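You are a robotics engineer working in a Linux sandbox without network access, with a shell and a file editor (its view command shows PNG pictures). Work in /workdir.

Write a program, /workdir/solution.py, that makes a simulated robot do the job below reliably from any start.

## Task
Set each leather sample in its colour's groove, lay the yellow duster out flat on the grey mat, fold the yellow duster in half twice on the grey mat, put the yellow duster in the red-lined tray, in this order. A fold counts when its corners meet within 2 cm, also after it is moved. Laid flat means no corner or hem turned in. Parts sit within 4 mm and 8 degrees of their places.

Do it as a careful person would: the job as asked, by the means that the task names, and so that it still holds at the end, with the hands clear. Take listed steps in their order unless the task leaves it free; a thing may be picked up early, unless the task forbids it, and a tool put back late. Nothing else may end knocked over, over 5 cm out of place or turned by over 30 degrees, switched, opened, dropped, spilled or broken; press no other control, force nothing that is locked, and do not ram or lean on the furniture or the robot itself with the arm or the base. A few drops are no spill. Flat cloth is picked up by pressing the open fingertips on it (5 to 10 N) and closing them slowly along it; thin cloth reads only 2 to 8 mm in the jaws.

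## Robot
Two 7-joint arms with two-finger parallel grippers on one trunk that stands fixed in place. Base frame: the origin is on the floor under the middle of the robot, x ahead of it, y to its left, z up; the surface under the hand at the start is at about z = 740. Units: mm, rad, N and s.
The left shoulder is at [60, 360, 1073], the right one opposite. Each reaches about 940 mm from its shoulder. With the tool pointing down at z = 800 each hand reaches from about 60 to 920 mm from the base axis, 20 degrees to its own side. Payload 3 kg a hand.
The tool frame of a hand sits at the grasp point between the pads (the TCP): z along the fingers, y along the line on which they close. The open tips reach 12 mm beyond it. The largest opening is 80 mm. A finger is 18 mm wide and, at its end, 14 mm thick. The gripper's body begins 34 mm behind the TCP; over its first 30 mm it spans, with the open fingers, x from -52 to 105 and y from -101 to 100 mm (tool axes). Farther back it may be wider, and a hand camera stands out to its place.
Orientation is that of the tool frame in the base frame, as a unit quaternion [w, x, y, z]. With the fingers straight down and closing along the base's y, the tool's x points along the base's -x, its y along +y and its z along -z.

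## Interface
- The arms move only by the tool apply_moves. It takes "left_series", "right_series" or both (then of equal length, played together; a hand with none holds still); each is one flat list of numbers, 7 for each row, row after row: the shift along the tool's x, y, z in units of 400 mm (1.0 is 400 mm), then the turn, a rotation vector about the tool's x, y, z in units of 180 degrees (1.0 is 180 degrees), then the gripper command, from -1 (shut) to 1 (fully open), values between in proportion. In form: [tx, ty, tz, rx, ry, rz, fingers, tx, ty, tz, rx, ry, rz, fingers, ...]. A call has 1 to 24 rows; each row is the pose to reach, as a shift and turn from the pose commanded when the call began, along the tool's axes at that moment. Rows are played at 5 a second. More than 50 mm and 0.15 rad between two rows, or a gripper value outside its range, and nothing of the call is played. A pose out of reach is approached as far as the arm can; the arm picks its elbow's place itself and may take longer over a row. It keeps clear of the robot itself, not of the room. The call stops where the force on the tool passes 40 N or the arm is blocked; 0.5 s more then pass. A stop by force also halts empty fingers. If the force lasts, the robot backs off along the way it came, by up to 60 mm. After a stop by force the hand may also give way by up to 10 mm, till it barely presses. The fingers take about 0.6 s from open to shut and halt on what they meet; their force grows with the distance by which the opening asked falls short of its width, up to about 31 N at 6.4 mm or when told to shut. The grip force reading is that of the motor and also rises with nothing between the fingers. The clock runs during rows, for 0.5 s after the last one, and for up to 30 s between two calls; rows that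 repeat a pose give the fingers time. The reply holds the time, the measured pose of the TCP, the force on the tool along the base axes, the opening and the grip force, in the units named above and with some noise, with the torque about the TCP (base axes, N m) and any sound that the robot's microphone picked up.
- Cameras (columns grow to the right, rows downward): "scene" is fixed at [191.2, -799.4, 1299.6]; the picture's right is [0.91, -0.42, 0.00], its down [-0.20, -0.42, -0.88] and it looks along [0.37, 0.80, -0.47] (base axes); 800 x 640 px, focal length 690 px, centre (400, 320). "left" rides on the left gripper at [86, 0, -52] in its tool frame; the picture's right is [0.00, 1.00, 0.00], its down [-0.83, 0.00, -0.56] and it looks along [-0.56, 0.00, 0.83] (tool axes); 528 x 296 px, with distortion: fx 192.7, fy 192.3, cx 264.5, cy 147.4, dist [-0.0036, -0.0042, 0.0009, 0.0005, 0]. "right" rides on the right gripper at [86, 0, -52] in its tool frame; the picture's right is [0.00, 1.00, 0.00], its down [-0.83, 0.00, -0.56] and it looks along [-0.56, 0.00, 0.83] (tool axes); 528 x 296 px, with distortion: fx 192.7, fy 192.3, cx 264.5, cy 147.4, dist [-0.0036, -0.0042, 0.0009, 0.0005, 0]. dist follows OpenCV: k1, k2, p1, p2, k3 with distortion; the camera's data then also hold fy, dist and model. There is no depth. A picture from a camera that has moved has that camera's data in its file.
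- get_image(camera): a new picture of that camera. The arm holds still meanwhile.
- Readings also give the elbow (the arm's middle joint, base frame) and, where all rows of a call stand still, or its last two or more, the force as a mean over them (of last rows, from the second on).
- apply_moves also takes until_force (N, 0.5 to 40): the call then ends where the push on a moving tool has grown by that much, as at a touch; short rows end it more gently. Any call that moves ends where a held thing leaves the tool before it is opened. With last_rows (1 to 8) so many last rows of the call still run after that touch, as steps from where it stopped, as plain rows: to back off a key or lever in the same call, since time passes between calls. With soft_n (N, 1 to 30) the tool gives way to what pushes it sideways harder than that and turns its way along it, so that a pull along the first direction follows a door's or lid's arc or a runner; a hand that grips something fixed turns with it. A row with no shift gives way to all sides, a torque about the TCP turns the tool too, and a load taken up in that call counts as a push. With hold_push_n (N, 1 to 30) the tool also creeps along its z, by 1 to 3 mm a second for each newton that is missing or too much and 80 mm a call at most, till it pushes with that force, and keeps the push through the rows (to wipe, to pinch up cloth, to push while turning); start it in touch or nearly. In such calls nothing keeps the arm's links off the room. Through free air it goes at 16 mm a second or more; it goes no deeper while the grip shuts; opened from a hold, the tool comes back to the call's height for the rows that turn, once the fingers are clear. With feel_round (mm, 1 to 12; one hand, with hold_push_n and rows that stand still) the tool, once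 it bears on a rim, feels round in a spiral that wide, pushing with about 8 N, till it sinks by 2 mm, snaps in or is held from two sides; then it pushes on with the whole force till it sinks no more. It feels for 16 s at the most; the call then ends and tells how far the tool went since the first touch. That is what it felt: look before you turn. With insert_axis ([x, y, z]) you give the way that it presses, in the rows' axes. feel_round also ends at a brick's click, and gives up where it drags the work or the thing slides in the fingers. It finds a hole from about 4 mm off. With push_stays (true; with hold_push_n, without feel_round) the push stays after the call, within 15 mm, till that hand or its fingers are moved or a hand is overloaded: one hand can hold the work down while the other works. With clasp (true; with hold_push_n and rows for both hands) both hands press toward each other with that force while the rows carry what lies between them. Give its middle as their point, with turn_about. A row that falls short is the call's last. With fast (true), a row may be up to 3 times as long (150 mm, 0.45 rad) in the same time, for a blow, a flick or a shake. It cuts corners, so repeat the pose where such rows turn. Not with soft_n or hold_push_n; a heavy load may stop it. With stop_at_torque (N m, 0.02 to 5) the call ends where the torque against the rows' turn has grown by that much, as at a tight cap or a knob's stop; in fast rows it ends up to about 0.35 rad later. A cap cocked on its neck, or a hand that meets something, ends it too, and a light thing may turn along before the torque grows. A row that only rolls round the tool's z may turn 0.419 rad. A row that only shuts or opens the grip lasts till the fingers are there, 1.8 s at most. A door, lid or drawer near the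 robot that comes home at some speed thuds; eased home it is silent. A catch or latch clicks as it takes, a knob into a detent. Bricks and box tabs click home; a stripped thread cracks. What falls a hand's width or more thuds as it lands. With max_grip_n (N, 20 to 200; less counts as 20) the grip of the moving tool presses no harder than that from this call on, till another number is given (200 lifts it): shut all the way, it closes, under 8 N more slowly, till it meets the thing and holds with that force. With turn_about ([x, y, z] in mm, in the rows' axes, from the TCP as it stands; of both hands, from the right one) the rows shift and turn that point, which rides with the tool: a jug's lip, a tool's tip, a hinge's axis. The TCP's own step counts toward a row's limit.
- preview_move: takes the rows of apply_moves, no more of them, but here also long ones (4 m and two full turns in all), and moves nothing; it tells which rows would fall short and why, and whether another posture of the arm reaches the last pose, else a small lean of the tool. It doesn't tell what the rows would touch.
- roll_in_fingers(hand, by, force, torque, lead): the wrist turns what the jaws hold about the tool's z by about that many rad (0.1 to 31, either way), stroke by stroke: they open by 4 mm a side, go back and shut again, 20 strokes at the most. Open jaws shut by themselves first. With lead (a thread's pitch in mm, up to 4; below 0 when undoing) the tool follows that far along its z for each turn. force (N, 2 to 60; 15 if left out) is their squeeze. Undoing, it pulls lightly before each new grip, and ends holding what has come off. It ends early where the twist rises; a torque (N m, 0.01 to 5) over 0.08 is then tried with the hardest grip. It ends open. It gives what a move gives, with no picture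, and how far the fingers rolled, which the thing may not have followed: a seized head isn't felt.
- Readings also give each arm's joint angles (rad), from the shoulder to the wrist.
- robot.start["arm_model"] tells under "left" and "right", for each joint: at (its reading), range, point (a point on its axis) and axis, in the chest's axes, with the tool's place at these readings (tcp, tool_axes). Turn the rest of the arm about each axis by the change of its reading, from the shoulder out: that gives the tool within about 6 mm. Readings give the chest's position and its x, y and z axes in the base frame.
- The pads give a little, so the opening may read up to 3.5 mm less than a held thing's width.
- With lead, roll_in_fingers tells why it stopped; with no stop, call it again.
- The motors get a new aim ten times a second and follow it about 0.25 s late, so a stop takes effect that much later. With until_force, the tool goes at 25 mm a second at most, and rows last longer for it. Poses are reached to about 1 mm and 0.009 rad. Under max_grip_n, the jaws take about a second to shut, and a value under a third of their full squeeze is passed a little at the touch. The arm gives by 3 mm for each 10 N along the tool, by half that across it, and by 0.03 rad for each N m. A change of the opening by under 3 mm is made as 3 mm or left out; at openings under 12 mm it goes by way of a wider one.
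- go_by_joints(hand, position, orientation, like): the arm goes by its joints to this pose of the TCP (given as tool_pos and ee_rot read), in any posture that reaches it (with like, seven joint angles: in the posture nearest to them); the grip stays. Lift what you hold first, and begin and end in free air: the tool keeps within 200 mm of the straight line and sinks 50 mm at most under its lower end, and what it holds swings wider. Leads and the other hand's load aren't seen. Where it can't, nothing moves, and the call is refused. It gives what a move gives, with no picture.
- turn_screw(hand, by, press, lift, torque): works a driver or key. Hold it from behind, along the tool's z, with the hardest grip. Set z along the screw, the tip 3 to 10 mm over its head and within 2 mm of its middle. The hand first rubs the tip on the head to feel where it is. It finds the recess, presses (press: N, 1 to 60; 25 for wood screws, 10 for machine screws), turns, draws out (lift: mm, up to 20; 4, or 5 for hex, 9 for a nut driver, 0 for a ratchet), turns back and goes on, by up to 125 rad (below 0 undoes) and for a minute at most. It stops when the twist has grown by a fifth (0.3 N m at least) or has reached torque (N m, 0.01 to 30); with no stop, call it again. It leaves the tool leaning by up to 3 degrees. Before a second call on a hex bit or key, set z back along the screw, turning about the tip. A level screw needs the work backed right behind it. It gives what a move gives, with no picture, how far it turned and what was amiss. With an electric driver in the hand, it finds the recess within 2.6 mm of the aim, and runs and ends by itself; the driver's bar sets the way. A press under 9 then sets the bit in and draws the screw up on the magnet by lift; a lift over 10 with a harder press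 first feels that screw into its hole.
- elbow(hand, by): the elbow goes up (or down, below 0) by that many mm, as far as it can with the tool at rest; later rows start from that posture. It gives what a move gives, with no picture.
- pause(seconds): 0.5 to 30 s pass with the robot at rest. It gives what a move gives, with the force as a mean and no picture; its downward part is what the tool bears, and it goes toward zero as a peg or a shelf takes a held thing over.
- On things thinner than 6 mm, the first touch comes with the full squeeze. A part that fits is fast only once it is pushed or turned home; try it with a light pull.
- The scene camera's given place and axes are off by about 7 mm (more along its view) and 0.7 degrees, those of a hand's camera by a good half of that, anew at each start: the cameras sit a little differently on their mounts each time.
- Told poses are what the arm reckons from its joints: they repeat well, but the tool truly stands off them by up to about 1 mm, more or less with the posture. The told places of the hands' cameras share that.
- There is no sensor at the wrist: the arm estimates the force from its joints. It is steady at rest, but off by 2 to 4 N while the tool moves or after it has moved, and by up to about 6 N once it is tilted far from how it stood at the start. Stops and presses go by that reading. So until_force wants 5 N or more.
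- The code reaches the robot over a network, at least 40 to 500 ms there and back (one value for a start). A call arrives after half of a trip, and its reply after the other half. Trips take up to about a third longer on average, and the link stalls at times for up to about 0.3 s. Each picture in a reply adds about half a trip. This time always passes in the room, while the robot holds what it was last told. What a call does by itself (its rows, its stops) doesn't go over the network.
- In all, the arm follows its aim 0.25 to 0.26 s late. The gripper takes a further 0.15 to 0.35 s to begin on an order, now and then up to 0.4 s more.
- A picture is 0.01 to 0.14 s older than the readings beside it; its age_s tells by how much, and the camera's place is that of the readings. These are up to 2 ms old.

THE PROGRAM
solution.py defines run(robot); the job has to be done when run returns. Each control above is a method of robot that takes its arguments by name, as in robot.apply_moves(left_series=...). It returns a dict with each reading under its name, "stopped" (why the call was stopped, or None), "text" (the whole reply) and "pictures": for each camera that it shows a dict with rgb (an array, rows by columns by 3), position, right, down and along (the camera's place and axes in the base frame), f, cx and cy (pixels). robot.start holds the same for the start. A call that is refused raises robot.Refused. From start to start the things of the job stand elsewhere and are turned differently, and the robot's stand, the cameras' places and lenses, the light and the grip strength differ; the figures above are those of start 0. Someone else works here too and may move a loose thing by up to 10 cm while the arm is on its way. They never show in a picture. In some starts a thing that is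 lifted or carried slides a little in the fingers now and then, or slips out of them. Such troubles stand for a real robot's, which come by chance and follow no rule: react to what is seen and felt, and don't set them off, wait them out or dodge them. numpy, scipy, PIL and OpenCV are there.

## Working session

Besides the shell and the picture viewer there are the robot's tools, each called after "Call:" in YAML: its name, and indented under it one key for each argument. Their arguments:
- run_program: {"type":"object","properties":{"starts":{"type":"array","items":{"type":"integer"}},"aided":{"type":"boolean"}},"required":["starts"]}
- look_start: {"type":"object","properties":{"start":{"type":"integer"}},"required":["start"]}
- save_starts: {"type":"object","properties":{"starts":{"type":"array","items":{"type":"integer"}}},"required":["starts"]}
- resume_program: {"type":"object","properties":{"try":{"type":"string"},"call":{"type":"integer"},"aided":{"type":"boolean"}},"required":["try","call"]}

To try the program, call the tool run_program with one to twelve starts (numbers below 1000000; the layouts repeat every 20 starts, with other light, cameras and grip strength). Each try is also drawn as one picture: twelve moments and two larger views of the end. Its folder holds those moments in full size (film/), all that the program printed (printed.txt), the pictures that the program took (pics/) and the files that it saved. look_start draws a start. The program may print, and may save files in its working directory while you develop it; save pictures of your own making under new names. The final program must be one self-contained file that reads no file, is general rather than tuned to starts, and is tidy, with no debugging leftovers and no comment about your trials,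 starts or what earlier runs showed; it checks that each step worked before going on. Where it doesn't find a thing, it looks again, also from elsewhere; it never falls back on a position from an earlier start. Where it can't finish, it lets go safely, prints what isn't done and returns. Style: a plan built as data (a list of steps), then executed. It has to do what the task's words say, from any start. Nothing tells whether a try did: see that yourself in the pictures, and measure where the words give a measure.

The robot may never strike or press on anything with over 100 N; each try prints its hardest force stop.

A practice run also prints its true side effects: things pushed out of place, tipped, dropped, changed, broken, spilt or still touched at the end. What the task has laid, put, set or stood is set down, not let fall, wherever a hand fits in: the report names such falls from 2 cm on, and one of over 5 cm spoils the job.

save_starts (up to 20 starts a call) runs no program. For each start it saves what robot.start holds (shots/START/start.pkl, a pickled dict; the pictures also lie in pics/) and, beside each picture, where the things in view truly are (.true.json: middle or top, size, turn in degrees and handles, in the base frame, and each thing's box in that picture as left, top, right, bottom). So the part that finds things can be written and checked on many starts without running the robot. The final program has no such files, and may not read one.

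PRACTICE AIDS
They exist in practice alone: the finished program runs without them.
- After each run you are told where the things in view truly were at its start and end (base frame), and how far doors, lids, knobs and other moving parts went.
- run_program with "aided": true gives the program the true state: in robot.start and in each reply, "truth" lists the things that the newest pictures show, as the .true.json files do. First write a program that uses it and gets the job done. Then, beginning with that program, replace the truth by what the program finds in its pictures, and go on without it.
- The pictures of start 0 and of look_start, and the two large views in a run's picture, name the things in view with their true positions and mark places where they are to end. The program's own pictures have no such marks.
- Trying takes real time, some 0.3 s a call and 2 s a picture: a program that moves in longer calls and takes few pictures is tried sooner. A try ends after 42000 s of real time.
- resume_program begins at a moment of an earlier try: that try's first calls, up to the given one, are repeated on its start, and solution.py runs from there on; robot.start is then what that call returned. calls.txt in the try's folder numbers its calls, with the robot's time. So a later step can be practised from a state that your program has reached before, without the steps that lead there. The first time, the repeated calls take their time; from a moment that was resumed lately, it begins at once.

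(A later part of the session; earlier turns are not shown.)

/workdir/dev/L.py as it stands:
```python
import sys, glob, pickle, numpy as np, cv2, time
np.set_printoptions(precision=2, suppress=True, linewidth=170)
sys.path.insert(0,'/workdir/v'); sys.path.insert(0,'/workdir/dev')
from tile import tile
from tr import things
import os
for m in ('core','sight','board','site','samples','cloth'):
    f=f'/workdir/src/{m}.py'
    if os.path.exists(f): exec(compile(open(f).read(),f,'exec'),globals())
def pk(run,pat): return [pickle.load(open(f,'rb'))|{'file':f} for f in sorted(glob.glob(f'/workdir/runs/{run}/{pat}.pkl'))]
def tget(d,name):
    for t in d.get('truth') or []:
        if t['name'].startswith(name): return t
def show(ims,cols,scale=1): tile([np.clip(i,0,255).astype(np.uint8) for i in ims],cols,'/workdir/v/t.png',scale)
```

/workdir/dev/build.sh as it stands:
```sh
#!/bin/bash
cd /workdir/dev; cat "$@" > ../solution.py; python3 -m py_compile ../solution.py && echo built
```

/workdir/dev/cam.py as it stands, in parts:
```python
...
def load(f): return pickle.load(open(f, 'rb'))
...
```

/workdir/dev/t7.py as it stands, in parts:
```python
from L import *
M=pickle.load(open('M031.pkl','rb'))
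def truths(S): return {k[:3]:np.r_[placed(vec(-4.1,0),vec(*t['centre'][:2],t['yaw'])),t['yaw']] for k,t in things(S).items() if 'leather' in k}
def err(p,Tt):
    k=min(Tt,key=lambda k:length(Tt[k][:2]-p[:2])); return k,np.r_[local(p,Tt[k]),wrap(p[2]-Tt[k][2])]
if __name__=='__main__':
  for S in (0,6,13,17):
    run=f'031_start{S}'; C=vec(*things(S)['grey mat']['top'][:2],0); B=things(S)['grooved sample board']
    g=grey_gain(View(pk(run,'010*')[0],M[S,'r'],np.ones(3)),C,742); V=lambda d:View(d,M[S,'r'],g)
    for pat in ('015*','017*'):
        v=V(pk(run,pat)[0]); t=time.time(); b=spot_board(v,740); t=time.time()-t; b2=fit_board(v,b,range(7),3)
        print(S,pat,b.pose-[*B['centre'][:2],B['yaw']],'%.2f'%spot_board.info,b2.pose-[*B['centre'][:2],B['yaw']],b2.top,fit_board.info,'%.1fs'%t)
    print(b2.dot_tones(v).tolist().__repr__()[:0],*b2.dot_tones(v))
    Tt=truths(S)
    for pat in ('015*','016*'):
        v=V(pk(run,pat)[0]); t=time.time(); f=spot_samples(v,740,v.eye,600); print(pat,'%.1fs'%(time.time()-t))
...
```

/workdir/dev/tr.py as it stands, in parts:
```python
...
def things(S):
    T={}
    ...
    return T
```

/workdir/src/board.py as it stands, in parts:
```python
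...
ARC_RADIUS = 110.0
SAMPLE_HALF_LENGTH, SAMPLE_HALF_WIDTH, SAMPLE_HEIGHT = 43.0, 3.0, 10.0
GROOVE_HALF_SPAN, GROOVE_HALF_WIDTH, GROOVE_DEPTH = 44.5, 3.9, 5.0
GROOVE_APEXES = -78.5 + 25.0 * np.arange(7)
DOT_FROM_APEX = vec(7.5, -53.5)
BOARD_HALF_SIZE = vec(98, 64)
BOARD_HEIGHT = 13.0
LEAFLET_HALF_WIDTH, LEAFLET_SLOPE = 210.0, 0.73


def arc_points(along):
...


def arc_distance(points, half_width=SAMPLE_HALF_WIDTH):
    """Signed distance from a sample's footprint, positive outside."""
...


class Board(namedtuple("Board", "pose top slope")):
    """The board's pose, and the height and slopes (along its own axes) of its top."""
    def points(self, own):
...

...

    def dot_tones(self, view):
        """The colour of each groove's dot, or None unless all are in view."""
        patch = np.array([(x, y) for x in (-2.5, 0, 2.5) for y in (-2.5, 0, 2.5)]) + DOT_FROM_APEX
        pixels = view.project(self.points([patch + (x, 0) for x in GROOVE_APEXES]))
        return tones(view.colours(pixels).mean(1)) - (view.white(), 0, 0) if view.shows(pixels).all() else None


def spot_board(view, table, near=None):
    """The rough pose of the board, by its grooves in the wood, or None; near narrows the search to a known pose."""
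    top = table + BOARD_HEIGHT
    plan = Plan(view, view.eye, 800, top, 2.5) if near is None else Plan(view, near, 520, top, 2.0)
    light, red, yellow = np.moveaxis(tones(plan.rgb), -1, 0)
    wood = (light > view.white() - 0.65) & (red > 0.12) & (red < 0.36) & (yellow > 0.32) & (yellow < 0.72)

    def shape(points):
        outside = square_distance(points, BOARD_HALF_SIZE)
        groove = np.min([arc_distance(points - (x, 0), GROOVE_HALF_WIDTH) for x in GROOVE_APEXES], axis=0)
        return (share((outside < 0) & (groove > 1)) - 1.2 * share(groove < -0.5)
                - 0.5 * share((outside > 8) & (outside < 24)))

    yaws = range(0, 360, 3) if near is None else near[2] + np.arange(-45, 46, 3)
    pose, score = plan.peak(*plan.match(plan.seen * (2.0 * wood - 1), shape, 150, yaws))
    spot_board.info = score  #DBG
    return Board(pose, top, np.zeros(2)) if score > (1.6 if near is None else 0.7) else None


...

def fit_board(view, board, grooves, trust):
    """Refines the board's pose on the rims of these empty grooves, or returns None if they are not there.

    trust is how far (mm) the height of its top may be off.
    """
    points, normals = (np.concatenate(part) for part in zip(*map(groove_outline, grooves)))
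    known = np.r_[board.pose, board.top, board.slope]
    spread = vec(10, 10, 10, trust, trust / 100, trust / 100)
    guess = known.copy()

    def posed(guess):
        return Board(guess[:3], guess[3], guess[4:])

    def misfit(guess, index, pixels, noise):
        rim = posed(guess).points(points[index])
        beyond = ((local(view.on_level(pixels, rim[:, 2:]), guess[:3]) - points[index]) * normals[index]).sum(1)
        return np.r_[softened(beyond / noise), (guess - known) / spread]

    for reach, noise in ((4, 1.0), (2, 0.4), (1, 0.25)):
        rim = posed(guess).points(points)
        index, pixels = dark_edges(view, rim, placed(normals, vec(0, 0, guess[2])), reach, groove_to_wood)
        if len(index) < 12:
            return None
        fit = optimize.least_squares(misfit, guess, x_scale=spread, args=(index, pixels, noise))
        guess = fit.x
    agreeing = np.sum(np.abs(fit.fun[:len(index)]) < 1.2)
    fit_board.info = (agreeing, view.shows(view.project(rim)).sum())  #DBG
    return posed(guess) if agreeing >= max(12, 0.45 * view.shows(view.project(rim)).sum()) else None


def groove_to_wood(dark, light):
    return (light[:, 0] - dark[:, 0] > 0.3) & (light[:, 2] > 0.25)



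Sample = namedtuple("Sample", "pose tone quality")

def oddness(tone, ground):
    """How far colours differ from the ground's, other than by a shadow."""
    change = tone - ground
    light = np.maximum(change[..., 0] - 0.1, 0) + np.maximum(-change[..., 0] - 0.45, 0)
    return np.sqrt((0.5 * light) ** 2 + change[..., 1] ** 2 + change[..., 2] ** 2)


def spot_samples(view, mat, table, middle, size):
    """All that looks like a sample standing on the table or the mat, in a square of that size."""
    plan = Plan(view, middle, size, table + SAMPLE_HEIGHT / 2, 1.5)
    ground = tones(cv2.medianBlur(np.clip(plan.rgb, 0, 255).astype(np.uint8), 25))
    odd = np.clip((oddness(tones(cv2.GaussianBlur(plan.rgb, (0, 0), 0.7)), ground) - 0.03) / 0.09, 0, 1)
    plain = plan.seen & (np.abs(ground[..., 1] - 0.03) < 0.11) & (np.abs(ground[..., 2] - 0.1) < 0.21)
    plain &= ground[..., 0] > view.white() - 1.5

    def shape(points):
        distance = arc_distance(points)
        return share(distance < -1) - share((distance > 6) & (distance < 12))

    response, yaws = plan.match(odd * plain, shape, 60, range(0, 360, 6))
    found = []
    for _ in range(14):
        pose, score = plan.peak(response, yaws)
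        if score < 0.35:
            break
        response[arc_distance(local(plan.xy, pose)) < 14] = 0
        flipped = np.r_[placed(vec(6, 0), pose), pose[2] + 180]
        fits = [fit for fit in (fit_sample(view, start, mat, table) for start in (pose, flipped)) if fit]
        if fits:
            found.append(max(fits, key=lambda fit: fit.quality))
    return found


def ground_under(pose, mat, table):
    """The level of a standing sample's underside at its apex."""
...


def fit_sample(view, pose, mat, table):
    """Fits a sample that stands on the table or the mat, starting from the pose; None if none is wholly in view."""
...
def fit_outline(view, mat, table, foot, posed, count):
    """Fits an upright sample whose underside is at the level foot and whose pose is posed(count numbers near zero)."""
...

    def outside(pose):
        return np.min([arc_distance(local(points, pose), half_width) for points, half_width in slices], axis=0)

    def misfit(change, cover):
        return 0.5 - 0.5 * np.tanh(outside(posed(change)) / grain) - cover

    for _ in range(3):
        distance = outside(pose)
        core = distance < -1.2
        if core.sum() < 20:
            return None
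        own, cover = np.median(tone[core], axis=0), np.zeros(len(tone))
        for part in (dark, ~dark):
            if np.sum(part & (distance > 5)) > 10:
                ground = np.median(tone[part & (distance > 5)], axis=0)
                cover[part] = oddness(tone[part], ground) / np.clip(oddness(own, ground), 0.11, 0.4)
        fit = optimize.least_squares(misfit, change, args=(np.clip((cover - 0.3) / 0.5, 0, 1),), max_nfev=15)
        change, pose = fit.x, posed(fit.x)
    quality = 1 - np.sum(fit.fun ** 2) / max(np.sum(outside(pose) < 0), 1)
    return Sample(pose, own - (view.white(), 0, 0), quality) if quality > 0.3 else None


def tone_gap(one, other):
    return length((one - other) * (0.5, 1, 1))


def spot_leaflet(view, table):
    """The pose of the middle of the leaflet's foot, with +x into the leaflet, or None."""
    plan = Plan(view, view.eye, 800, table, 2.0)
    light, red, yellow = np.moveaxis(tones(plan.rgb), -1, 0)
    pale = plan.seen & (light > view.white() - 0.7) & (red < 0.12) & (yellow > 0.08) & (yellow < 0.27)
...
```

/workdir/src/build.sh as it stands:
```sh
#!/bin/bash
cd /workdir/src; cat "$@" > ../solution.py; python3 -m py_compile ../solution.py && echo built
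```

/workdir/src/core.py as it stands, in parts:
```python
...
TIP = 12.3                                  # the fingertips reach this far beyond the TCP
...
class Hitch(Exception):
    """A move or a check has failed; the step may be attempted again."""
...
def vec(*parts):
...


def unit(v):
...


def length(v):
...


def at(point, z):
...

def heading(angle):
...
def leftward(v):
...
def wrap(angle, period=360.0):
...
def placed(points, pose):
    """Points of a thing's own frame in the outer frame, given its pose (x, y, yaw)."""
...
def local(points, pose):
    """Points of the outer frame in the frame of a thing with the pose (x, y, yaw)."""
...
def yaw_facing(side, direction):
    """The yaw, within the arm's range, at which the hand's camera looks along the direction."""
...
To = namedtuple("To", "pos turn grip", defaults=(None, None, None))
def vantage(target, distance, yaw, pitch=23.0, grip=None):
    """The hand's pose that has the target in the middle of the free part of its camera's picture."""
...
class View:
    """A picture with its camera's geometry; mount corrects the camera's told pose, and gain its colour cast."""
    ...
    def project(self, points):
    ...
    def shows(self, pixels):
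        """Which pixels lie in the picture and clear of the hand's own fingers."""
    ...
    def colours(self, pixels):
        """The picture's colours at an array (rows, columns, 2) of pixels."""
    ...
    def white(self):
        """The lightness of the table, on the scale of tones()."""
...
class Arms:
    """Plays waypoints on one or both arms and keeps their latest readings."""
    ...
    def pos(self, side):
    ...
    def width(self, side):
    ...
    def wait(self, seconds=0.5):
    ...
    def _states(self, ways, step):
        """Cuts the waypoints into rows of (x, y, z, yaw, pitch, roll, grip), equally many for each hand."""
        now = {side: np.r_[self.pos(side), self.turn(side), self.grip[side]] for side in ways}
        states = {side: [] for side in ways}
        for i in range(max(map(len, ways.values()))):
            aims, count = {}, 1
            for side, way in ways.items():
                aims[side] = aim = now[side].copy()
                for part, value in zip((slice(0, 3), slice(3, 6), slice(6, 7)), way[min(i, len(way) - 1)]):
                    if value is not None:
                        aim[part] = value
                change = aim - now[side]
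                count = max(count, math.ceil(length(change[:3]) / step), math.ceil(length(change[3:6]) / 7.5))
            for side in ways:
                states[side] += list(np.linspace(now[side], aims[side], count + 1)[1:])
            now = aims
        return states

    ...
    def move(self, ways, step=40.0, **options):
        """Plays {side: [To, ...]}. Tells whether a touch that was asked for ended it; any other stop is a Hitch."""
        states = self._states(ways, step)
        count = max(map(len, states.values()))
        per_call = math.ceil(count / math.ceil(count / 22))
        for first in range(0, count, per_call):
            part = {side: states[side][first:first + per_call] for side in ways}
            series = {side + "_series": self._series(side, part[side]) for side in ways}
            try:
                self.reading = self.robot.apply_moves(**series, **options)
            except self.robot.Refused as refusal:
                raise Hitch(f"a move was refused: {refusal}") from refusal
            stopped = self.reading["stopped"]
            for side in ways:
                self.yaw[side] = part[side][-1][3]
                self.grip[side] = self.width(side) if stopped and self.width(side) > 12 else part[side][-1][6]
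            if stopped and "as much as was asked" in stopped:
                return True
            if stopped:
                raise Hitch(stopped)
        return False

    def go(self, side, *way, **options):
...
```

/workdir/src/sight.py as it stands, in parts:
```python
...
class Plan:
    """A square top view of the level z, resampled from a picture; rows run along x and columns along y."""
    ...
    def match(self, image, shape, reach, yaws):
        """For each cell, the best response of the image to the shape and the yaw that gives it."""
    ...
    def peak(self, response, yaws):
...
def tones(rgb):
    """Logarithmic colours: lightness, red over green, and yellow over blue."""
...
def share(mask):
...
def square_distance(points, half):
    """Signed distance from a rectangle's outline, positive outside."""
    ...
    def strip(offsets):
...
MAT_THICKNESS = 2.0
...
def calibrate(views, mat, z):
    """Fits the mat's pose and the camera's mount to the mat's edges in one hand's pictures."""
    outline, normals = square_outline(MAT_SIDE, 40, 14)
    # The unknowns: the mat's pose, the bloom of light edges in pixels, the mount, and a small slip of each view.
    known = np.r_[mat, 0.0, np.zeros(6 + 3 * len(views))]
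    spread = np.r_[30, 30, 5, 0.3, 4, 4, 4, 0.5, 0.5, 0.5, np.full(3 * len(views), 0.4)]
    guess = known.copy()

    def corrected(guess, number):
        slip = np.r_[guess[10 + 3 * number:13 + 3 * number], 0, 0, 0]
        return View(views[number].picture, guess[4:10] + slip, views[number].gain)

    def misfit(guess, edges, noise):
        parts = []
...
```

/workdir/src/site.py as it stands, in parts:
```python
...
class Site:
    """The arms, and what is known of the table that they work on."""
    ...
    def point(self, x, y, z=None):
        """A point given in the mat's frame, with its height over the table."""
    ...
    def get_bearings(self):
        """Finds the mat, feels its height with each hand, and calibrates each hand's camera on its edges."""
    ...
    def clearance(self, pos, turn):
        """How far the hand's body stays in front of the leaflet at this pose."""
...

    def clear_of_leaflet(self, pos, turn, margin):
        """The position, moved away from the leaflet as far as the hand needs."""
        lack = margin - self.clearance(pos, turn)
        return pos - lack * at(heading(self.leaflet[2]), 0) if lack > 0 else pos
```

View /workdir/v/t.png

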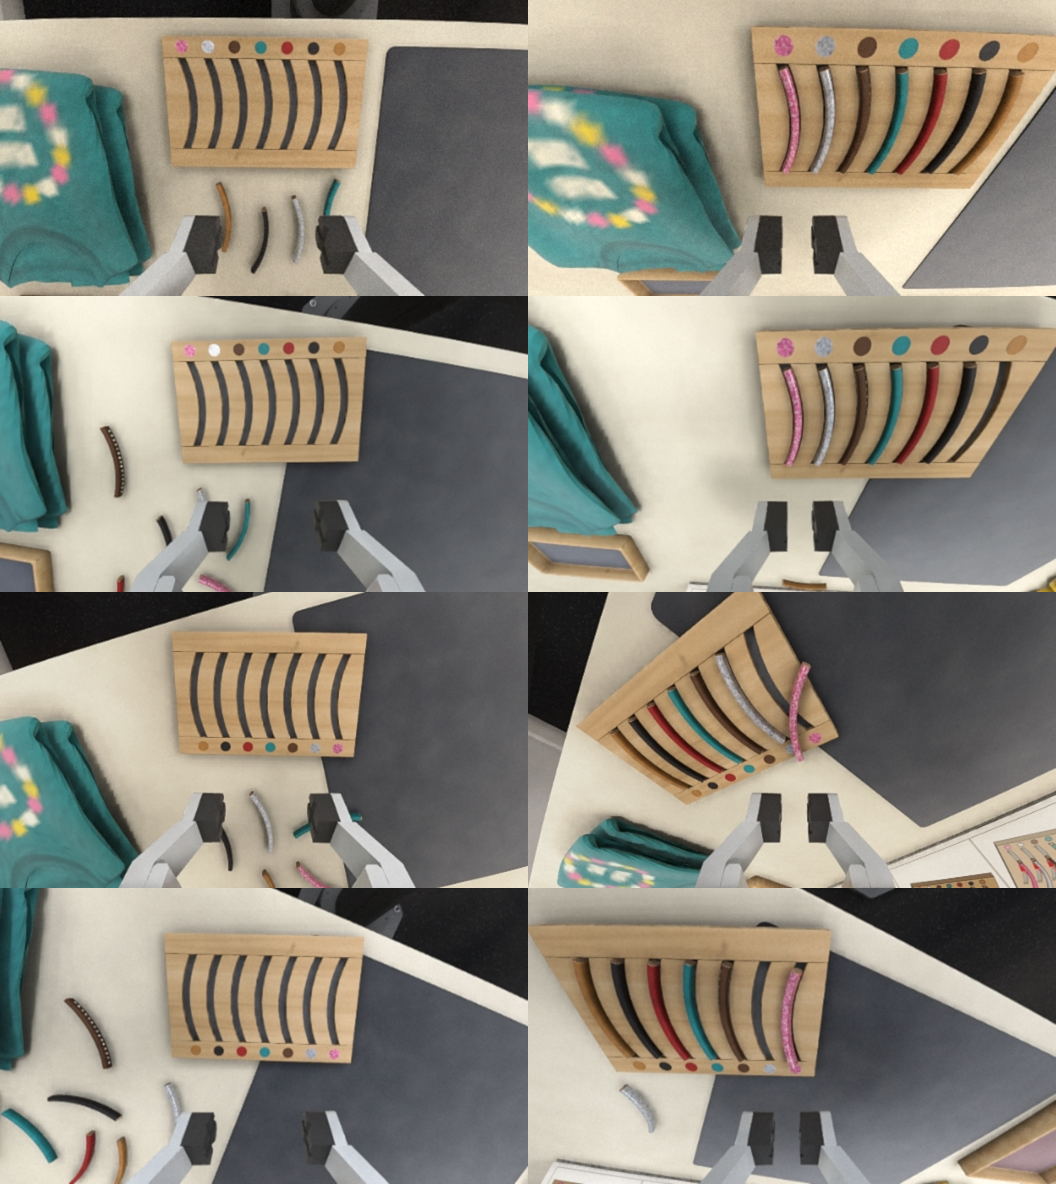

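```bash
cd /workdir/src; python3 - <<'E'
import re
s=open('board.py').read()
s=s.replace('''    def dot_tones(self, view):
        """The colour of each groove's dot, or None unless all are in view."""
        patch = np.array([(x, y) for x in (-2.5, 0, 2.5) for y in (-2.5, 0, 2.5)]) + DOT_FROM_APEX
        pixels = view.project(self.points([patch + (x, 0) for x in GROOVE_APEXES]))
        return tones(view.colours(pixels).mean(1)) - (view.white(), 0, 0) if view.shows(pixels).all() else None
''','''    def patch_tones(self, view, patch, height=0.0):
        """The mean colour at these points, given from a groove's apex, for each groove."""
        pixels = view.project(self.points([patch + (x, 0) for x in GROOVE_APEXES]) + (0, 0, height))
        return tones(view.colours(pixels).mean(1)) - (view.white(), 0, 0)

    def dot_tones(self, view):
        return self.patch_tones(view, DOT_FROM_APEX + [(x, y) for x in (-2.5, 0, 2.5) for y in (-2.5, 0, 2.5)])

    def groove_tones(self, view):
        """The colour of what lies in each groove, at both ends and in the middle."""
        return np.stack([self.patch_tones(view, arc_points(np.arange(-8, 9) + along), 3) for along in (-30, 0, 30)], 1)
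''')
s=s.replace('''    """The rough pose of the board, by its grooves in the wood, or None; near narrows the search to a known pose."""''',
'''    """The rough pose of the board, by its grooves in the wood, or None; near is kept unless it fits clearly worse."""''')
s=s.replace('''    pose, score = plan.peak(*plan.match(plan.seen * (2.0 * wood - 1), shape, 150, yaws))
    spot_board.info = score  #DBG
''','''    response, yaws = plan.match(plan.seen * (2.0 * wood - 1), shape, 150, yaws)
    pose, score = plan.peak(response, yaws)
    spot_board.info = score  #DBG
    if near is not None and plan.sample(response, [near])[0] > score - 0.3:
        pose = near
''')
s=s.replace('''def fit_board(view, board, grooves, trust):
    """Refines the board's pose on the rims of these empty grooves, or returns None if they are not there.

    trust is how far (mm) the height of its top may be off.
    """''','''def fit_board(view, board, grooves, doubt):
    """Refines the board's pose on the rims of these empty grooves, or returns None if they are not there.

    doubt is how far (mm) the given pose may be off.
    """''')
s=s.replace("    spread = vec(10, 10, 10, trust, trust / 100, trust / 100)\n","    spread = doubt * vec(1, 1, 0.4, 0.3, 0.003, 0.003)\n")
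s=s.replace('''    return (light[:, 0] - dark[:, 0] > 0.3) & (light[:, 2] > 0.25)


''','''    return (light[:, 0] - dark[:, 0] > 0.3) & (light[:, 2] > 0.25)

''')
s=s.replace('''def oddness(tone, ground):
    """How far colours differ from the ground's, other than by a shadow."""
    change = tone - ground
    light = np.maximum(change[..., 0] - 0.1, 0) + np.maximum(-change[..., 0] - 0.45, 0)''','''def oddness(tone, ground, shadow=0.45):
    """How far colours differ from the ground's, other than by a shadow that deep."""
    change = tone - ground
    light = np.maximum(change[..., 0] - 0.1, 0) + np.maximum(-change[..., 0] - shadow, 0)''')
s=s.replace('''                cover[part] = oddness(tone[part], ground) / np.clip(oddness(own, ground), 0.11, 0.4)
''','''                shadow = 0.45 if own[0] < ground[0] - 0.3 else 1.2
                cover[part] = oddness(tone[part], ground, shadow) / np.clip(oddness(own, ground), 0.11, 0.4)
''')
s=s.replace('''    quality = 1 - np.sum(fit.fun ** 2) / max(np.sum(outside(pose) < 0), 1)
''','''    distance = outside(pose)
    quality = 1 - np.sum(fit.fun[distance < 6] ** 2) / max(np.sum(distance < 0), 1)
''')
s=s.replace('''    def shape(points):
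        distance = arc_distance(points)
        return share(distance < -1) - share((distance > 6) & (distance < 12))

    response, yaws = plan.match(odd * plain, shape, 60, range(0, 360, 6))
''','''    response, yaws = plan.match(odd * plain, sample_shape, 60, range(0, 360, 6))
''')
s=s.replace('''def spot_samples(view''','''def sample_shape(points):
    distance = arc_distance(points)
    return share(distance < -1) - share((distance > 6) & (distance < 12))


def spot_stray(view, board):
    """The pose of a sample that lies on the board's wood, or None."""
    plan = Plan(view, board.pose, 300, board.top + 3, 1.0)
    own = local(plan.xy, board.pose)
    groove = np.min([arc_distance(own - (x, 0), GROOVE_HALF_WIDTH) for x in GROOVE_APEXES], axis=0)
    wood = plan.seen & (square_distance(own, (BOARD_HALF_SIZE[0] - 3, GROOVE_HALF_SPAN)) < 0) & (groove > 2.5)
    if not wood.any():
        return None
    tone = tones(plan.rgb)
    odd = wood * np.clip((oddness(tone, np.median(tone[wood], axis=0)) - 0.08) / 0.1, 0, 1)
    pose, score = plan.peak(*plan.match(odd, sample_shape, 60, range(0, 360, 4)))
    spot_stray.info = score  #DBG
    return pose if score > 0.2 else None


def spot_samples(view''')
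s=s.replace('''def tone_gap(one, other):
    return length((one - other) * (0.5, 1, 1))
''','''def tone_gap(one, other):
    return np.linalg.norm((one - other) * (0.5, 1, 1), axis=-1)


def faded_gap(tone, true):
    """As tone_gap, for a thin thing seen from afar, whose colour is mixed with the table's."""
    return min(tone_gap(tone, TABLE_TONE + part * (true - TABLE_TONE)) for part in (0.65, 0.8, 0.95, 1.1))
''')
s=s.replace('''LEAFLET_HALF_WIDTH, LEAFLET_SLOPE = 210.0, 0.73
''','''LEAFLET_HALF_WIDTH, LEAFLET_SLOPE = 210.0, 0.73
TABLE_TONE, GROOVE_TONE = vec(-0.3, 0.06, 0.18), vec(-1.1, 0.05, 0.09)
''')
open('board.py','w').write(s)

s=open('sight.py').read()
s=s.replace("spread = np.r_[30, 30, 5, 0.3, 4, 4, 4,","spread = np.r_[30, 30, 5, 0.3, 4, 4, 6,")
open('sight.py','w').write(s)

s=open('site.py').read()
i=s.index('    def clear_of_leaflet')
s=s[:i]+'''    def clear_of_leaflet(self, pos):
        """The position, moved away from the leaflet as far as an upright hand needs to turn freely."""
        if self.leaflet is None:
            return pos
        lack = local(pos, self.leaflet)[0] + 128 - LEAFLET_SLOPE * (pos[2] + 34 - self.table)
        return pos - max(lack, 0) * at(heading(self.leaflet[2]), 0)

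    def travel(self, side, pose, height):
        """Takes a hand to the pose, rising to that height over the table first, and keeps it off the leaflet."""
        here = self.arms.pos(side)
        raised = at(here, max(here[2], self.table + height))
        over = at(pose.pos, max(pose.pos[2], self.table + height))
        self.arms.go(side, To(raised), To(self.clear_of_leaflet(raised)),
                     pose._replace(pos=self.clear_of_leaflet(over)), To(over), pose)
'''
open('site.py','w').write(s)

s=open('core.py').read()
s=s.replace('''            aims, count = {}, 1
''','''            aims, count = {}, 0
''').replace('''                count = max(count, math.ceil(length(change[:3]) / step), math.ceil(length(change[3:6]) / 7.5))
''','''                count = max(count, length(change[:3]) / step, length(change[3:6]) / 7.5, change.any())
''').replace("states[side] += list(np.linspace(now[side], aims[side], count + 1)[1:])","states[side] += list(np.linspace(now[side], aims[side], math.ceil(count) + 1)[1:])")
s=s.replace('''        count = max(map(len, states.values()))
        per_call = math.ceil(count / math.ceil(count / 22))
        for first in range(0, count, per_call):
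            part = {side: states[side][first:first + per_call] for side in ways}
''','''        count = max(map(len, states.values()))
        for rows in np.array_split(range(count), math.ceil(count / 22)) if count else ():
            part = {side: [states[side][row] for row in rows] for side in ways}
''')
open('core.py','w').write(s)
E
cat > samples.py <<'E'


# ---------------------------------------------------------------- the samples

Hold = namedtuple("Hold", "pose drop")     # a held sample's pose in the hand's level frame; its underside below the TCP


class Sorter:
    """Sets the samples in their grooves, with the right hand."""

    HAND = "right"
    SEARCH_SPOTS = ((-70, -290), (140, -290), (130, -60), (-70, -60), (140, -480), (-70, -480), (30, 120))
    BITE = 4.0          # the fingertips' height over a held sample's underside
    CARRY = 62.0        # the TCP's height over the table while a sample is carried
    OPENING = 16.0

    def __init__(self, site):
        self.site, self.arms = site, site.arms
        self.board = None
        self.dots = None
        self.loose = []     # where loose samples were last seen
        self.stray = None   # the pose of a sample that lies on top of the board
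        self.filled = set()
        self.sure = False   # whether the board has been checked since a sample was last handled

    @property
    def empty(self):
        return [number for number in range(len(GROOVE_APEXES)) if number not in self.filled]

    def look_from(self, pose):
        self.site.travel(self.HAND, pose, self.CARRY)
        return self.arms.look(self.HAND)

    def hand_yaw(self, sample_yaw):
        """The hand's yaw for taking a sample, such that it can turn on to the grooves."""
        def awkward(offset):
            yaws = [yaw_facing(self.HAND, heading(yaw + offset)) for yaw in (sample_yaw, self.board.pose[2])]
            return sum(1000 * (not -105 < yaw < 205) for yaw in yaws) + abs(yaws[0]) + 2 * abs(yaws[1])
        return yaw_facing(self.HAND, heading(sample_yaw + min((90, -90), key=awkward)))

    # ---- the board

    def view_board(self, board):
        """Looks down on the board at its supposed pose. Returns the view, or None if the board isn't there."""
        view = self.look_from(vantage(at(board.pose, board.top), 210, wrap(board.pose[2] + 90, 180)))
        rough = spot_board(view, self.site.table, board.pose)
        if rough is None or length((rough.pose - board.pose)[:2]) > 30:
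            return None
        board = board._replace(pose=rough.pose)
        if self.empty:
            board = fit_board(view, board, self.empty, 1.5 * len(self.empty))
        if board is None:
            return None
        self.board = board
        return view

    def find_board(self):
        """Finds the board, where it was last seen or by looking round, and returns a view of it from above."""
        view = self.board and self.view_board(self.board)
        for spot in self.SEARCH_SPOTS:
            if view is None:
                rough = spot_board(self.look_from(vantage(self.site.point(*spot), 340, 0)), self.site.table)
                view = rough and self.view_board(rough)
        if view is None:
            raise Hitch("the grooved board is not found")
        return view

    def check_board(self):
        """Reads the dots' colours, and sees which grooves hold their samples and whether one lies on the wood."""
        view = self.find_board()
        if self.dots is None:
            self.dots = self.board.dot_tones(view)
        for number, (dot, contents) in enumerate(zip(self.dots, self.board.groove_tones(view))):
            if tone_gap(dot, GROOVE_TONE) > 0.3:
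                there = np.all(tone_gap(contents, dot) < tone_gap(contents, GROOVE_TONE))
                self.filled = self.filled | {number} if there else self.filled - {number}
        self.stray = spot_stray(view, self.board)
        if self.stray is not None:
            self.filled -= {number for number in self.filled
                            if length((self.board.groove(number)[0] - self.stray)[:2]) < 12}
        self.sure = True
        print('check', sorted(self.filled), 'stray %.2f' % spot_stray.info)  #DBG

    def seated(self, count):
        return self.sure and self.stray is None and len(self.filled) >= count

    # ---- finding a sample

    def is_loose(self, sample):
        off_board = square_distance(local(sample.pose, self.board.pose), BOARD_HALF_SIZE) > 3
        return off_board and sample.quality > 0.7 and min(faded_gap(sample.tone, dot) for dot in self.dots) < 0.25

    def find_samples(self):
        """Looks round till as many loose samples are seen as there are empty grooves."""
        site, seen = self.site, []
        for count, spot in enumerate(self.SEARCH_SPOTS, 1):
            view = self.look_from(vantage(site.point(*spot), 340, 0))
            if site.leaflet is None:
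                site.leaflet = spot_leaflet(view, site.table)
            seen += filter(self.is_loose, spot_samples(view, site.mat, site.table, view.eye, 640))
            seen.sort(key=lambda sample: -sample.quality)
            seen = [one for i, one in enumerate(seen)
                    if all(length((one.pose - other.pose)[:2]) > 15 for other in seen[:i])]
            if len(seen) >= len(self.empty) and count > 1:
                break
        self.loose = [sample.pose for sample in seen]
        print('seen', len(seen), count, site.leaflet)  #DBG
        if not self.loose:
            raise Hitch("no loose sample is found")

    def room(self, pose):
        """How far the hand would stay from the leaflet when it takes this sample."""
        return self.site.clearance(self.grasp(pose).pos, self.grasp(pose).turn)

    def close_look(self, pose):
        """Measures the sample last seen at the pose, from straight over it. Returns it and its groove's number."""
        site = self.site
        for _ in range(3):
            yaw = self.hand_yaw(pose[2])
            over = site.clear_of_leaflet(at(pose[:2] + 12 * heading(yaw), site.table + 85))
            view = self.look_from(To(over, (yaw, 0, 0), self.OPENING))
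            sample = fit_sample(view, pose, site.mat, site.table)
            if not (sample and self.is_loose(sample)):
                near = filter(self.is_loose, spot_samples(view, site.mat, site.table, pose, 360))
                sample = min(near, key=lambda sample: length((sample.pose - pose)[:2]), default=None)
            if sample is None:
                break
            pose, change = sample.pose, sample.pose - pose
            if length(change[:2]) < 12 and abs(wrap(change[2])) < 12:
                self.loose = [other for other in self.loose if length((other - pose)[:2]) > 15]
                return pose, int(np.argmin(tone_gap(sample.tone, self.dots)))
        raise Hitch("a sample is not where it was seen")

    def rake(self, pose):
        """Draws a sample away from the leaflet with the shut fingertips. Returns where to look for it."""
        site, arms, hand = self.site, self.arms, self.HAND
        spine = local(placed(arc_points(np.linspace(-1, 1, 44) * SAMPLE_HALF_LENGTH), pose), site.leaflet)
        hooks = [vec(spine[np.abs(spine[:, 1] - y) < 17, 0].max() + 14, y) for y in spine[:, 1]]
        hook = min(hooks, key=lambda hook: 10 * max(hook[0] + 10, 0) + abs(hook[1] - spine[:, 1].mean()))
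        hook[0] = min(hook[0], -9)
        pull = min(30 - self.room(pose), 75) * heading(site.leaflet[2])
        start = at(placed(hook, site.leaflet), site.table + MAT_THICKNESS + 1.5 + TIP)
        site.travel(hand, To(start + (0, 0, 16), (site.leaflet[2], 0, 0), 0), self.CARRY)
        arms.go(hand, To(start), step=3, until_force=6)
        arms.go(hand, To(arms.pos(hand) - at(pull, 0)), step=5, until_force=12)
        print('rake', hook, pull, arms.pos(hand) - start)  #DBG
        arms.go(hand, To(arms.pos(hand) + at(2 * unit(pull), 20)))
        return pose - np.r_[0.7 * pull, 0]

    def next_sample(self):
        """The pose of a loose sample that the hand can take, and its groove's number."""
        if not self.loose:
            self.find_samples()
        self.loose.sort(key=lambda pose: (min(self.room(pose), 15), -length((pose - self.board.pose)[:2])))
        pose, number = self.close_look(self.loose.pop())
        for _ in range(4):
            if self.room(pose) > 6:
                return pose, number
            pose, number = self.close_look(self.rake(pose))
        raise Hitch("a sample lies too close to the leaflet")

    # ---- picking up

    def grasp(self, pose):
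        site = self.site
        height = ground_under(pose, site.mat, site.table) + self.BITE + TIP
        return To(at(pose, height), (self.hand_yaw(pose[2]), 0, 0), self.OPENING)

    def take(self, grasp):
        """Lowers the open fingers to the grasp, or as far as they go, shuts them and lifts what they hold."""
        site, arms, hand = self.site, self.arms, self.HAND
        site.travel(hand, grasp._replace(pos=grasp.pos + (0, 0, 14)), self.CARRY)
        arms.go(hand, grasp, step=4, until_force=7)
        short = arms.pos(hand)[2] - grasp.pos[2]
        self.sure = False
        arms.go(hand, To(grip=4), To(grip=0))
        if not 1.5 < arms.width(hand) < 12:
            raise Hitch("the fingers did not close on the sample")
        lifted = at(grasp.pos, site.table + self.CARRY)
        arms.go(hand, To(lifted), To(site.clear_of_leaflet(lifted)), step=20)
        return short

    def pick(self, pose):
        """Takes a sample by its middle, and measures how it sits in the fingers."""
        site, arms, hand = self.site, self.arms, self.HAND
        grasp = self.grasp(pose)
        drop = TIP + self.BITE + self.take(grasp)
        frame = np.r_[arms.pos(hand)[:2], arms.turn(hand)[0]]

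        def posed(change):
            yaw = frame[2] + wrap(pose[2] - grasp.turn[0]) + math.degrees(change[0] / ARC_RADIUS)
            grip = frame[:2] + change[1] * leftward(heading(frame[2]))
            return np.r_[grip - placed(arc_points(change[0]), vec(0, 0, yaw)), yaw]

        seen = fit_outline(arms.look(hand), site.mat, site.table, arms.pos(hand)[2] - drop, posed, 2)
        held = seen.pose if seen and seen.quality > 0.6 else posed(np.zeros(2))
        hold = Hold(np.r_[local(held, frame), held[2] - frame[2]], drop)
        print('hold', hold.pose.round(1), '%.1f' % drop, seen and round(seen.quality, 2), end=' ')  #DBG
        return hold

    def take_off_board(self):
        """Moves the stray sample from the board to the mat, where it can be taken properly."""
        grasp = self.grasp(self.stray)
        self.take(To(at(grasp.pos, self.board.top + TIP + 1.5), grasp.turn, 22))
        self.let_go()

    # ---- setting down

    def over_groove(self, number, hold, height, aside=0.0):
        """The hand's pose that has the held sample's underside at that height over the top of its groove."""
        groove, top = self.board.groove(number)
        yaw = yaw_facing(self.HAND, heading(groove[2] - hold.pose[2]))
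        spot = placed(vec(aside, 0), groove) - placed(hold.pose[:2], vec(0, 0, yaw))
        return To(at(spot, top + height + hold.drop), (yaw, 0, 0))

    def aim(self, number, hold):
        """Holds the sample beside its groove and measures the board from there; False if the board has moved."""
        view = self.look_from(self.over_groove(number, hold, 14, aside=11))
        rough = spot_board(view, self.site.table, self.board.pose)
        board = rough and np.array_equal(rough.pose, self.board.pose) and fit_board(view, self.board, self.empty, 1.0)
        print('aim %.2f' % spot_board.info, board and (board.pose - self.board.pose).round(1), *fit_board.info, end=' ')  #DBG
        self.board = board or self.board
        return bool(board)

    def insert(self, number, hold):
        arms, hand = self.arms, self.HAND
        if not self.aim(number, hold):
            self.find_board()
            self.aim(number, hold)
        home = self.over_groove(number, hold, TIP + 1.2 - hold.drop)
        arms.go(hand, self.over_groove(number, hold, 8), self.over_groove(number, hold, 3))
        arms.go(hand, home, step=2, until_force=5)
        print('short %.1f' % (arms.pos(hand)[2] - home.pos[2]), 'w', arms.width(hand), end=' ')  #DBG
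        if arms.pos(hand)[2] > home.pos[2] + 2.2 or arms.width(hand) < 1.5:
            raise Hitch("the sample did not go into its groove")
        self.release()
        self.filled.add(number)

    def release(self):
        here = self.arms.pos(self.HAND)
        self.arms.go(self.HAND, To(here + (0, 0, 0.5), grip=12), To(here + (0, 0, 20)))

    def let_go(self):
        """Sets down on the mat whatever the hand holds, and leaves the hand open in free air."""
        site, arms, hand = self.site, self.arms, self.HAND
        if arms.grip[hand] < 8 and 1.5 < arms.width(hand) < 14:
            spots = [site.point(x, y) for x in (60, 0, 120) for y in (-60, 0, 60)]
            others = self.loose + [self.board.pose]
            spot = max(spots, key=lambda spot: min(min(length(spot[:2] - other[:2]) for other in others), 170))
            turn = (arms.turn(hand)[0], 0, 0)
            site.travel(hand, To(spot + (0, 0, TIP + 14), turn), self.CARRY)
            arms.go(hand, To(spot + (0, 0, TIP + 1)), step=2, until_force=5)
            self.release()
            self.loose = []
        here = arms.pos(hand)
        arms.go(hand, To(at(here, max(here[2], site.table + self.CARRY)), grip=self.OPENING))

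    def set_next(self):
        """Sets one more sample in its groove, and checks the board."""
        if not self.sure:
            self.check_board()
        if self.stray is not None:
            self.take_off_board()
        elif self.empty:
            pose, number = self.next_sample()
            print(NAMES[number][:3], 't %.0f' % self.arms.reading['time_s'], end=' ')  #DBG
            self.filled.discard(number)
            self.insert(number, self.pick(pose))
        self.check_board()
E
cat > debug.py <<'E'


# ---------------------------------------------------------------- DEBUG
import pickle, sys, base64, traceback, time as _time
_T0 = _time.time()
np.set_printoptions(precision=2, suppress=True, linewidth=200)
_look, _move = Arms.look, Arms.move
DBG = {'n': 0, 'truth': {}, 'tag': None}
def _note(r):
    for t in (r.get('truth') or []): DBG['truth'][t['name']] = t
def look(self, side, tag=None):
    r = self.robot.get_image(camera=side); _note(r)
    p = r['pictures'][side]; d = dict(p)
    d['reading'] = {k: v for k, v in self.reading.items() if k not in ('pictures', 'text', 'truth')}
    d['truth'] = r.get('truth'); d['mount'] = self.mount[side]; d['gain'] = self.gain[side]; d['side'] = side; d['grip'] = self.grip[side]
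    f = sys._getframe(1)
    if f.f_code.co_name == 'look_from': f = f.f_back
    name = '%03d_%s_%s' % (DBG['n'], side[0], tag or f.f_code.co_name.strip('<>')); DBG['n'] += 1
    pickle.dump(d, open(name + '.pkl', 'wb'))
    v = View(p, self.mount[side], self.gain[side]); v.name = name
    return v
def move(self, ways, *a, **k):
    try:
        return _move(self, ways, *a, **k)
    except Hitch as e:
        f = sys._getframe(1); st = []
        while f and len(st) < 4: st.append(f'{f.f_code.co_name}:{f.f_lineno}'); f = f.f_back
        print('STOP', self.reading['time_s'], st, str(e)[:110]); raise
    finally:
        _note(self.reading)
Arms.look, Arms.move = look, move
def T(name):
    for k, t in DBG['truth'].items():
        if k.startswith(name): return t
NAMES = ('tan', 'black', 'red l', 'teal', 'brown', 'silver', 'pink')
def tpose(n):
    t = T(NAMES[n]); return t and np.r_[placed(vec(-4.1, 0), vec(*t['centre'][:2], t['yaw'])), t['yaw']]
def dbg_board():
    B = T('grooved'); bp = vec(*B['centre'][:2], B['yaw'])
    for n in range(7):
        t = T(NAMES[n])
        if t: print(NAMES[n][:3], (local(tpose(n), bp) - (GROOVE_APEXES[n], 0)).round(1), wrap(t['yaw'] - B['yaw']), t['tilt'], t['foot_top_z'][1] - B['foot_top_z'][1], end=' | ')
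    print()
def ckpt(tag, *objs):
    a = objs[0].arms; a.wait()
    skip = ('arms', 'site', 'robot', 'reading', 'sorter')
    st = [{k: (('Board', tuple(v)) if isinstance(v, Board) else v) for k, v in vars(o).items() if k not in skip} for o in (a,) + objs]
    pickle.dump({'t': a.reading['time_s'], 'st': st}, open(f'ck_{tag}.state', 'wb'))
def restore(blob, *objs):
    a = objs[0].arms; a.wait()
    for c in pickle.loads(base64.b64decode(blob)):
        if length(c['pos'] - np.r_[a.pos('left'), a.pos('right')]) < 1.0 or c['only']:
            for o, s in zip((a,) + objs, c['st']):
                for k, v in s.items(): setattr(o, k, Board(*v[1]) if isinstance(v, tuple) and len(v) and isinstance(v[0], str) and v[0] == 'Board' else v)
            return
E
cat > x2.py <<'E'
def run(robot):
    _note(robot.start)
    site = Site(robot); so = Sorter(site)
    site.get_bearings(); print('mat err', site.mat[:2] - T('grey mat')['top'][:2], site.table)
    for n in range(14):
        if so.seated(7): break
        try: so.set_next()
        except Hitch as e:
            print('HITCH', e); so.let_go()
        ckpt(f's{n}', site, so)
    dbg_board()
    print(site.arms.reading['time_s'], _time.time() - _T0)
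E
sed -i 's/            print(side, pose, arms.mount.*#DBG/            print(side, arms.mount[side].round(1), self.contact[side], end=" ")  #DBG/' site.py
./build.sh core.py sight.py board.py site.py samples.py debug.py x2.py
cd ../dev; cat > t19.py <<'E'
from L import *
from t7 import truths, err
for S in (1,6,13,17):
    run=f'032_start{S}'; T=things(S); B=T['grooved sample board']; C=vec(*T['grey mat']['top'][:2],0); Tt=truths(S)
    V=lambda d:View(d,d['mount'],d['gain']); ds=pk(run,'*look_from')
    v=V(ds[1]); r=spot_board(V(ds[0]),740); b=fit_board(v,spot_board(v,740,r.pose),range(7),10.5); print(S,b.pose-(*B['centre'][:2],B['yaw']),b.top,b.slope*100,B['foot_top_z'],spot_stray(v,b),spot_stray.info)
    dots=b.dot_tones(v)
    for d in ds[2:4]:
        v=V(d)
        print([(err(s.pose,Tt)[0] if np.abs(err(s.pose,Tt)[1]).max()<4 else 'X',round(float(s.quality),2),round(float(min(faded_gap(s.tone,x) for x in dots)),2)) for s in spot_samples(v,C,740,v.eye,640)])
    for d in ds[3:]:
        v=V(d)
        for k,p in Tt.items():
            if v.eye[2]<900 and length(p[:2]-d['reading']['right_tool_pos'][:2])<25:
                s=fit_sample(v,p,C,740)
                if s: print(k,err(s.pose,Tt)[1].round(1),'%.2f'%s.quality,end=' ')
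    print()
    d=pk(run,'*insert')[-1]; v=V(d); B=tget(d,'grooved'); b=b._replace(pose=vec(*B['centre'][:2],B['yaw'])); print(spot_stray(v,b),spot_stray.info,tget(d,'pink')['centre'],tget(d,'pink')['yaw'])
E
python3 t19.py
```

```text
built
1 [  0.39   0.99 359.57] 752.9834792995155 [-0.17  0.3 ] [740.0, 753.0] None 0.03148333355784416
[('red', 0.93, 0.15), ('bro', 0.9, 0.09), ('pin', 0.95, 0.05), ('bla', 0.86, 0.07), ('X', 0.35, 0.05), ('X', 0.3, 0.13), ('X', 0.51, 0.09)]
[('tan', 0.95, 0.1), ('tea', 0.94, 0.11), ('bla', 0.82, 0.08), ('X', 0.37, 0.11), ('sil', 0.95, 0.04)]
tan [ 0.2  1.5 -0.3] 0.95 bla [-0.8  1.4 -0.2] 0.96 red [-0.6  0.7 -0.7] 0.83 tea [-0.4  0.9 -0.2] 0.93 bro [-0.5  0.6  0.6] 0.95 bro [-0.5  0.7  0.6] 0.95 sil [-0.8  0.7  0.9] 0.96 pin [-0.   0.2  0.4] 0.96 
None 0.057995498180389404 [433.0, -333.0, 753.0] -90.0
6 [  0.01   0.11 359.76] 754.0722080410661 [-1.57  0.47] [740.0, 756.0] None 0.010317514650523663
[('red', 0.92, 0.09), ('tea', 0.94, 0.11), ('bla', 0.84, 0.03), ('pin', 0.95, 0.09), ('sil', 0.95, 0.05), ('tan', 0.95, 0.1), ('X', 0.49, 0.08), ('pin', 0.83, 0.05), ('X', 0.47, 0.07)]
[('bro', 0.87, 0.06), ('tea', 0.94, 0.16), ('sil', 0.94, 0.12), ('X', 0.31, 0.01)]
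bla [0.1 0.1 0.5] 0.93 red [ 0.   1.2 -0.4] 0.95 tea [ 0.4  0.9 -0.3] 0.94 bro [0.4 0.  0.6] 0.94 sil [ 0.2 -0.5  0.9] 0.97 pin [ 0.6  0.8 -0.2] 0.98 
None 0.09622787684202194 [358.0, -379.0, 754.0] -81.0
13 [ 0.19 -0.58 -0.51] 754.1606252523443 [1.8  0.43] [740.0, 756.0] None 0.02261532098054886
[('tan', 0.96, 0.1), ('red', 0.92, 0.1), ('bro', 0.89, 0.1), ('bla', 0.87, 0.06), ('sil', 0.95, 0.07), ('tea', 0.8, 0.08), ('pin', 0.95, 0.03), ('X', 0.38, 0.11), ('X', 0.32, 0.41), ('X', 0.48, 0.2)]
[('bro', 0.9, 0.12), ('red', 0.91, 0.1), ('tan', 0.93, 0.06)]
tan [ 0.2 -0.3 -0.8] 0.93 bla [ 0.6 -0.3 -0.6] 0.92 red [-0.1 -0.8 -0.6] 0.94 tea [-0.  -0.1 -0.4] 0.89 bro [ 0.1 -0.2 -0.4] 0.95 sil [ 0.1 -0.7 -0.6] 0.96 pin [-0.4 -1.   0.2] 0.97 
[ 394. -222.   40.] 0.47633135318756104 [398.0, -218.0, 760.0] 41.0
17 [-0.23 -1.29  0.25] 754.519558029539 [ 1.69 -0.29] [740.0, 756.0] None 0.017202455550432205
[('red', 0.91, 0.1), ('tan', 0.96, 0.08), ('tea', 0.91, 0.07), ('pin', 0.94, 0.01), ('bla', 0.85, 0.07), ('sil', 0.95, 0.04), ('X', 0.35, 0.4), ('X', 0.5, 0.07), ('X', 0.74, 0.02)]
[('bro', 0.87, 0.14), ('X', 0.37, 0.11), ('X', 0.54, 0.16), ('X', 0.39, 0.02)]
tan [ 0.6 -1.4 -0.3] 0.95 bla [-1.1 -0.9 -1. ] 0.95 red [ 0.1 -1.6 -0.5] 0.90 tea [ 0.5  0.3 -0.6] 0.92 bro [ 1.  -1.3 -0.3] 0.96 sil [-0.4 -0.6 -0.9] 0.97 sil [-0.4 -0.6 -1. ] 0.97 sil [-0.5 -0.9 -0.9] 0.97 sil [-0.5 -0.7 -0.9] 0.97 pin [-1.7 -1.6 -0.8] 0.98 
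[ 436. -146.  112.] 0.41305768489837646 [431.0, -137.0, 758.0] 112.0
```

```bash
cd /workdir/src; sed -i 's/sample.quality > 0.7 and min/sample.quality > 0.75 and min/' samples.py
sed -i "s/pickle.dump({'t': a.reading\['time_s'\], 'st': st}/pickle.dump({'t': a.reading['time_s'], 'st': st, 'pos': np.r_[a.pos('left'), a.pos('right')], 'only': False}/" debug.py
cat > ../dev/rs.py <<'E'
# usage: rs.py RUN:TAG ... -> writes src/state.py, prints the call numbers
import sys, pickle, base64, re
out=[]
for a in sys.argv[1:]:
    run,tag=a.split(':'); c=pickle.load(open(f'/workdir/runs/{run}/ck_{tag}.state','rb')); c['only']=len(sys.argv)==2; out.append(c)
    print(run,tag,c['t'],[l.strip() for l in open(f'/workdir/runs/{run}/calls.txt') if 'pause' in l and ('%.1f'%c['t']) in l])
open('/workdir/src/state.py','w').write('BLOB = %r\n'%base64.b64encode(pickle.dumps(out)))
E
./build.sh core.py sight.py board.py site.py samples.py debug.py x2.py; head -5 ../runs/032_start6/calls.txt
```

```text
built
1 1.9 s apply_moves
2 3.7 s apply_moves
3 4.0 s get_image
4 5.8 s apply_moves
5 6.1 s get_image
```

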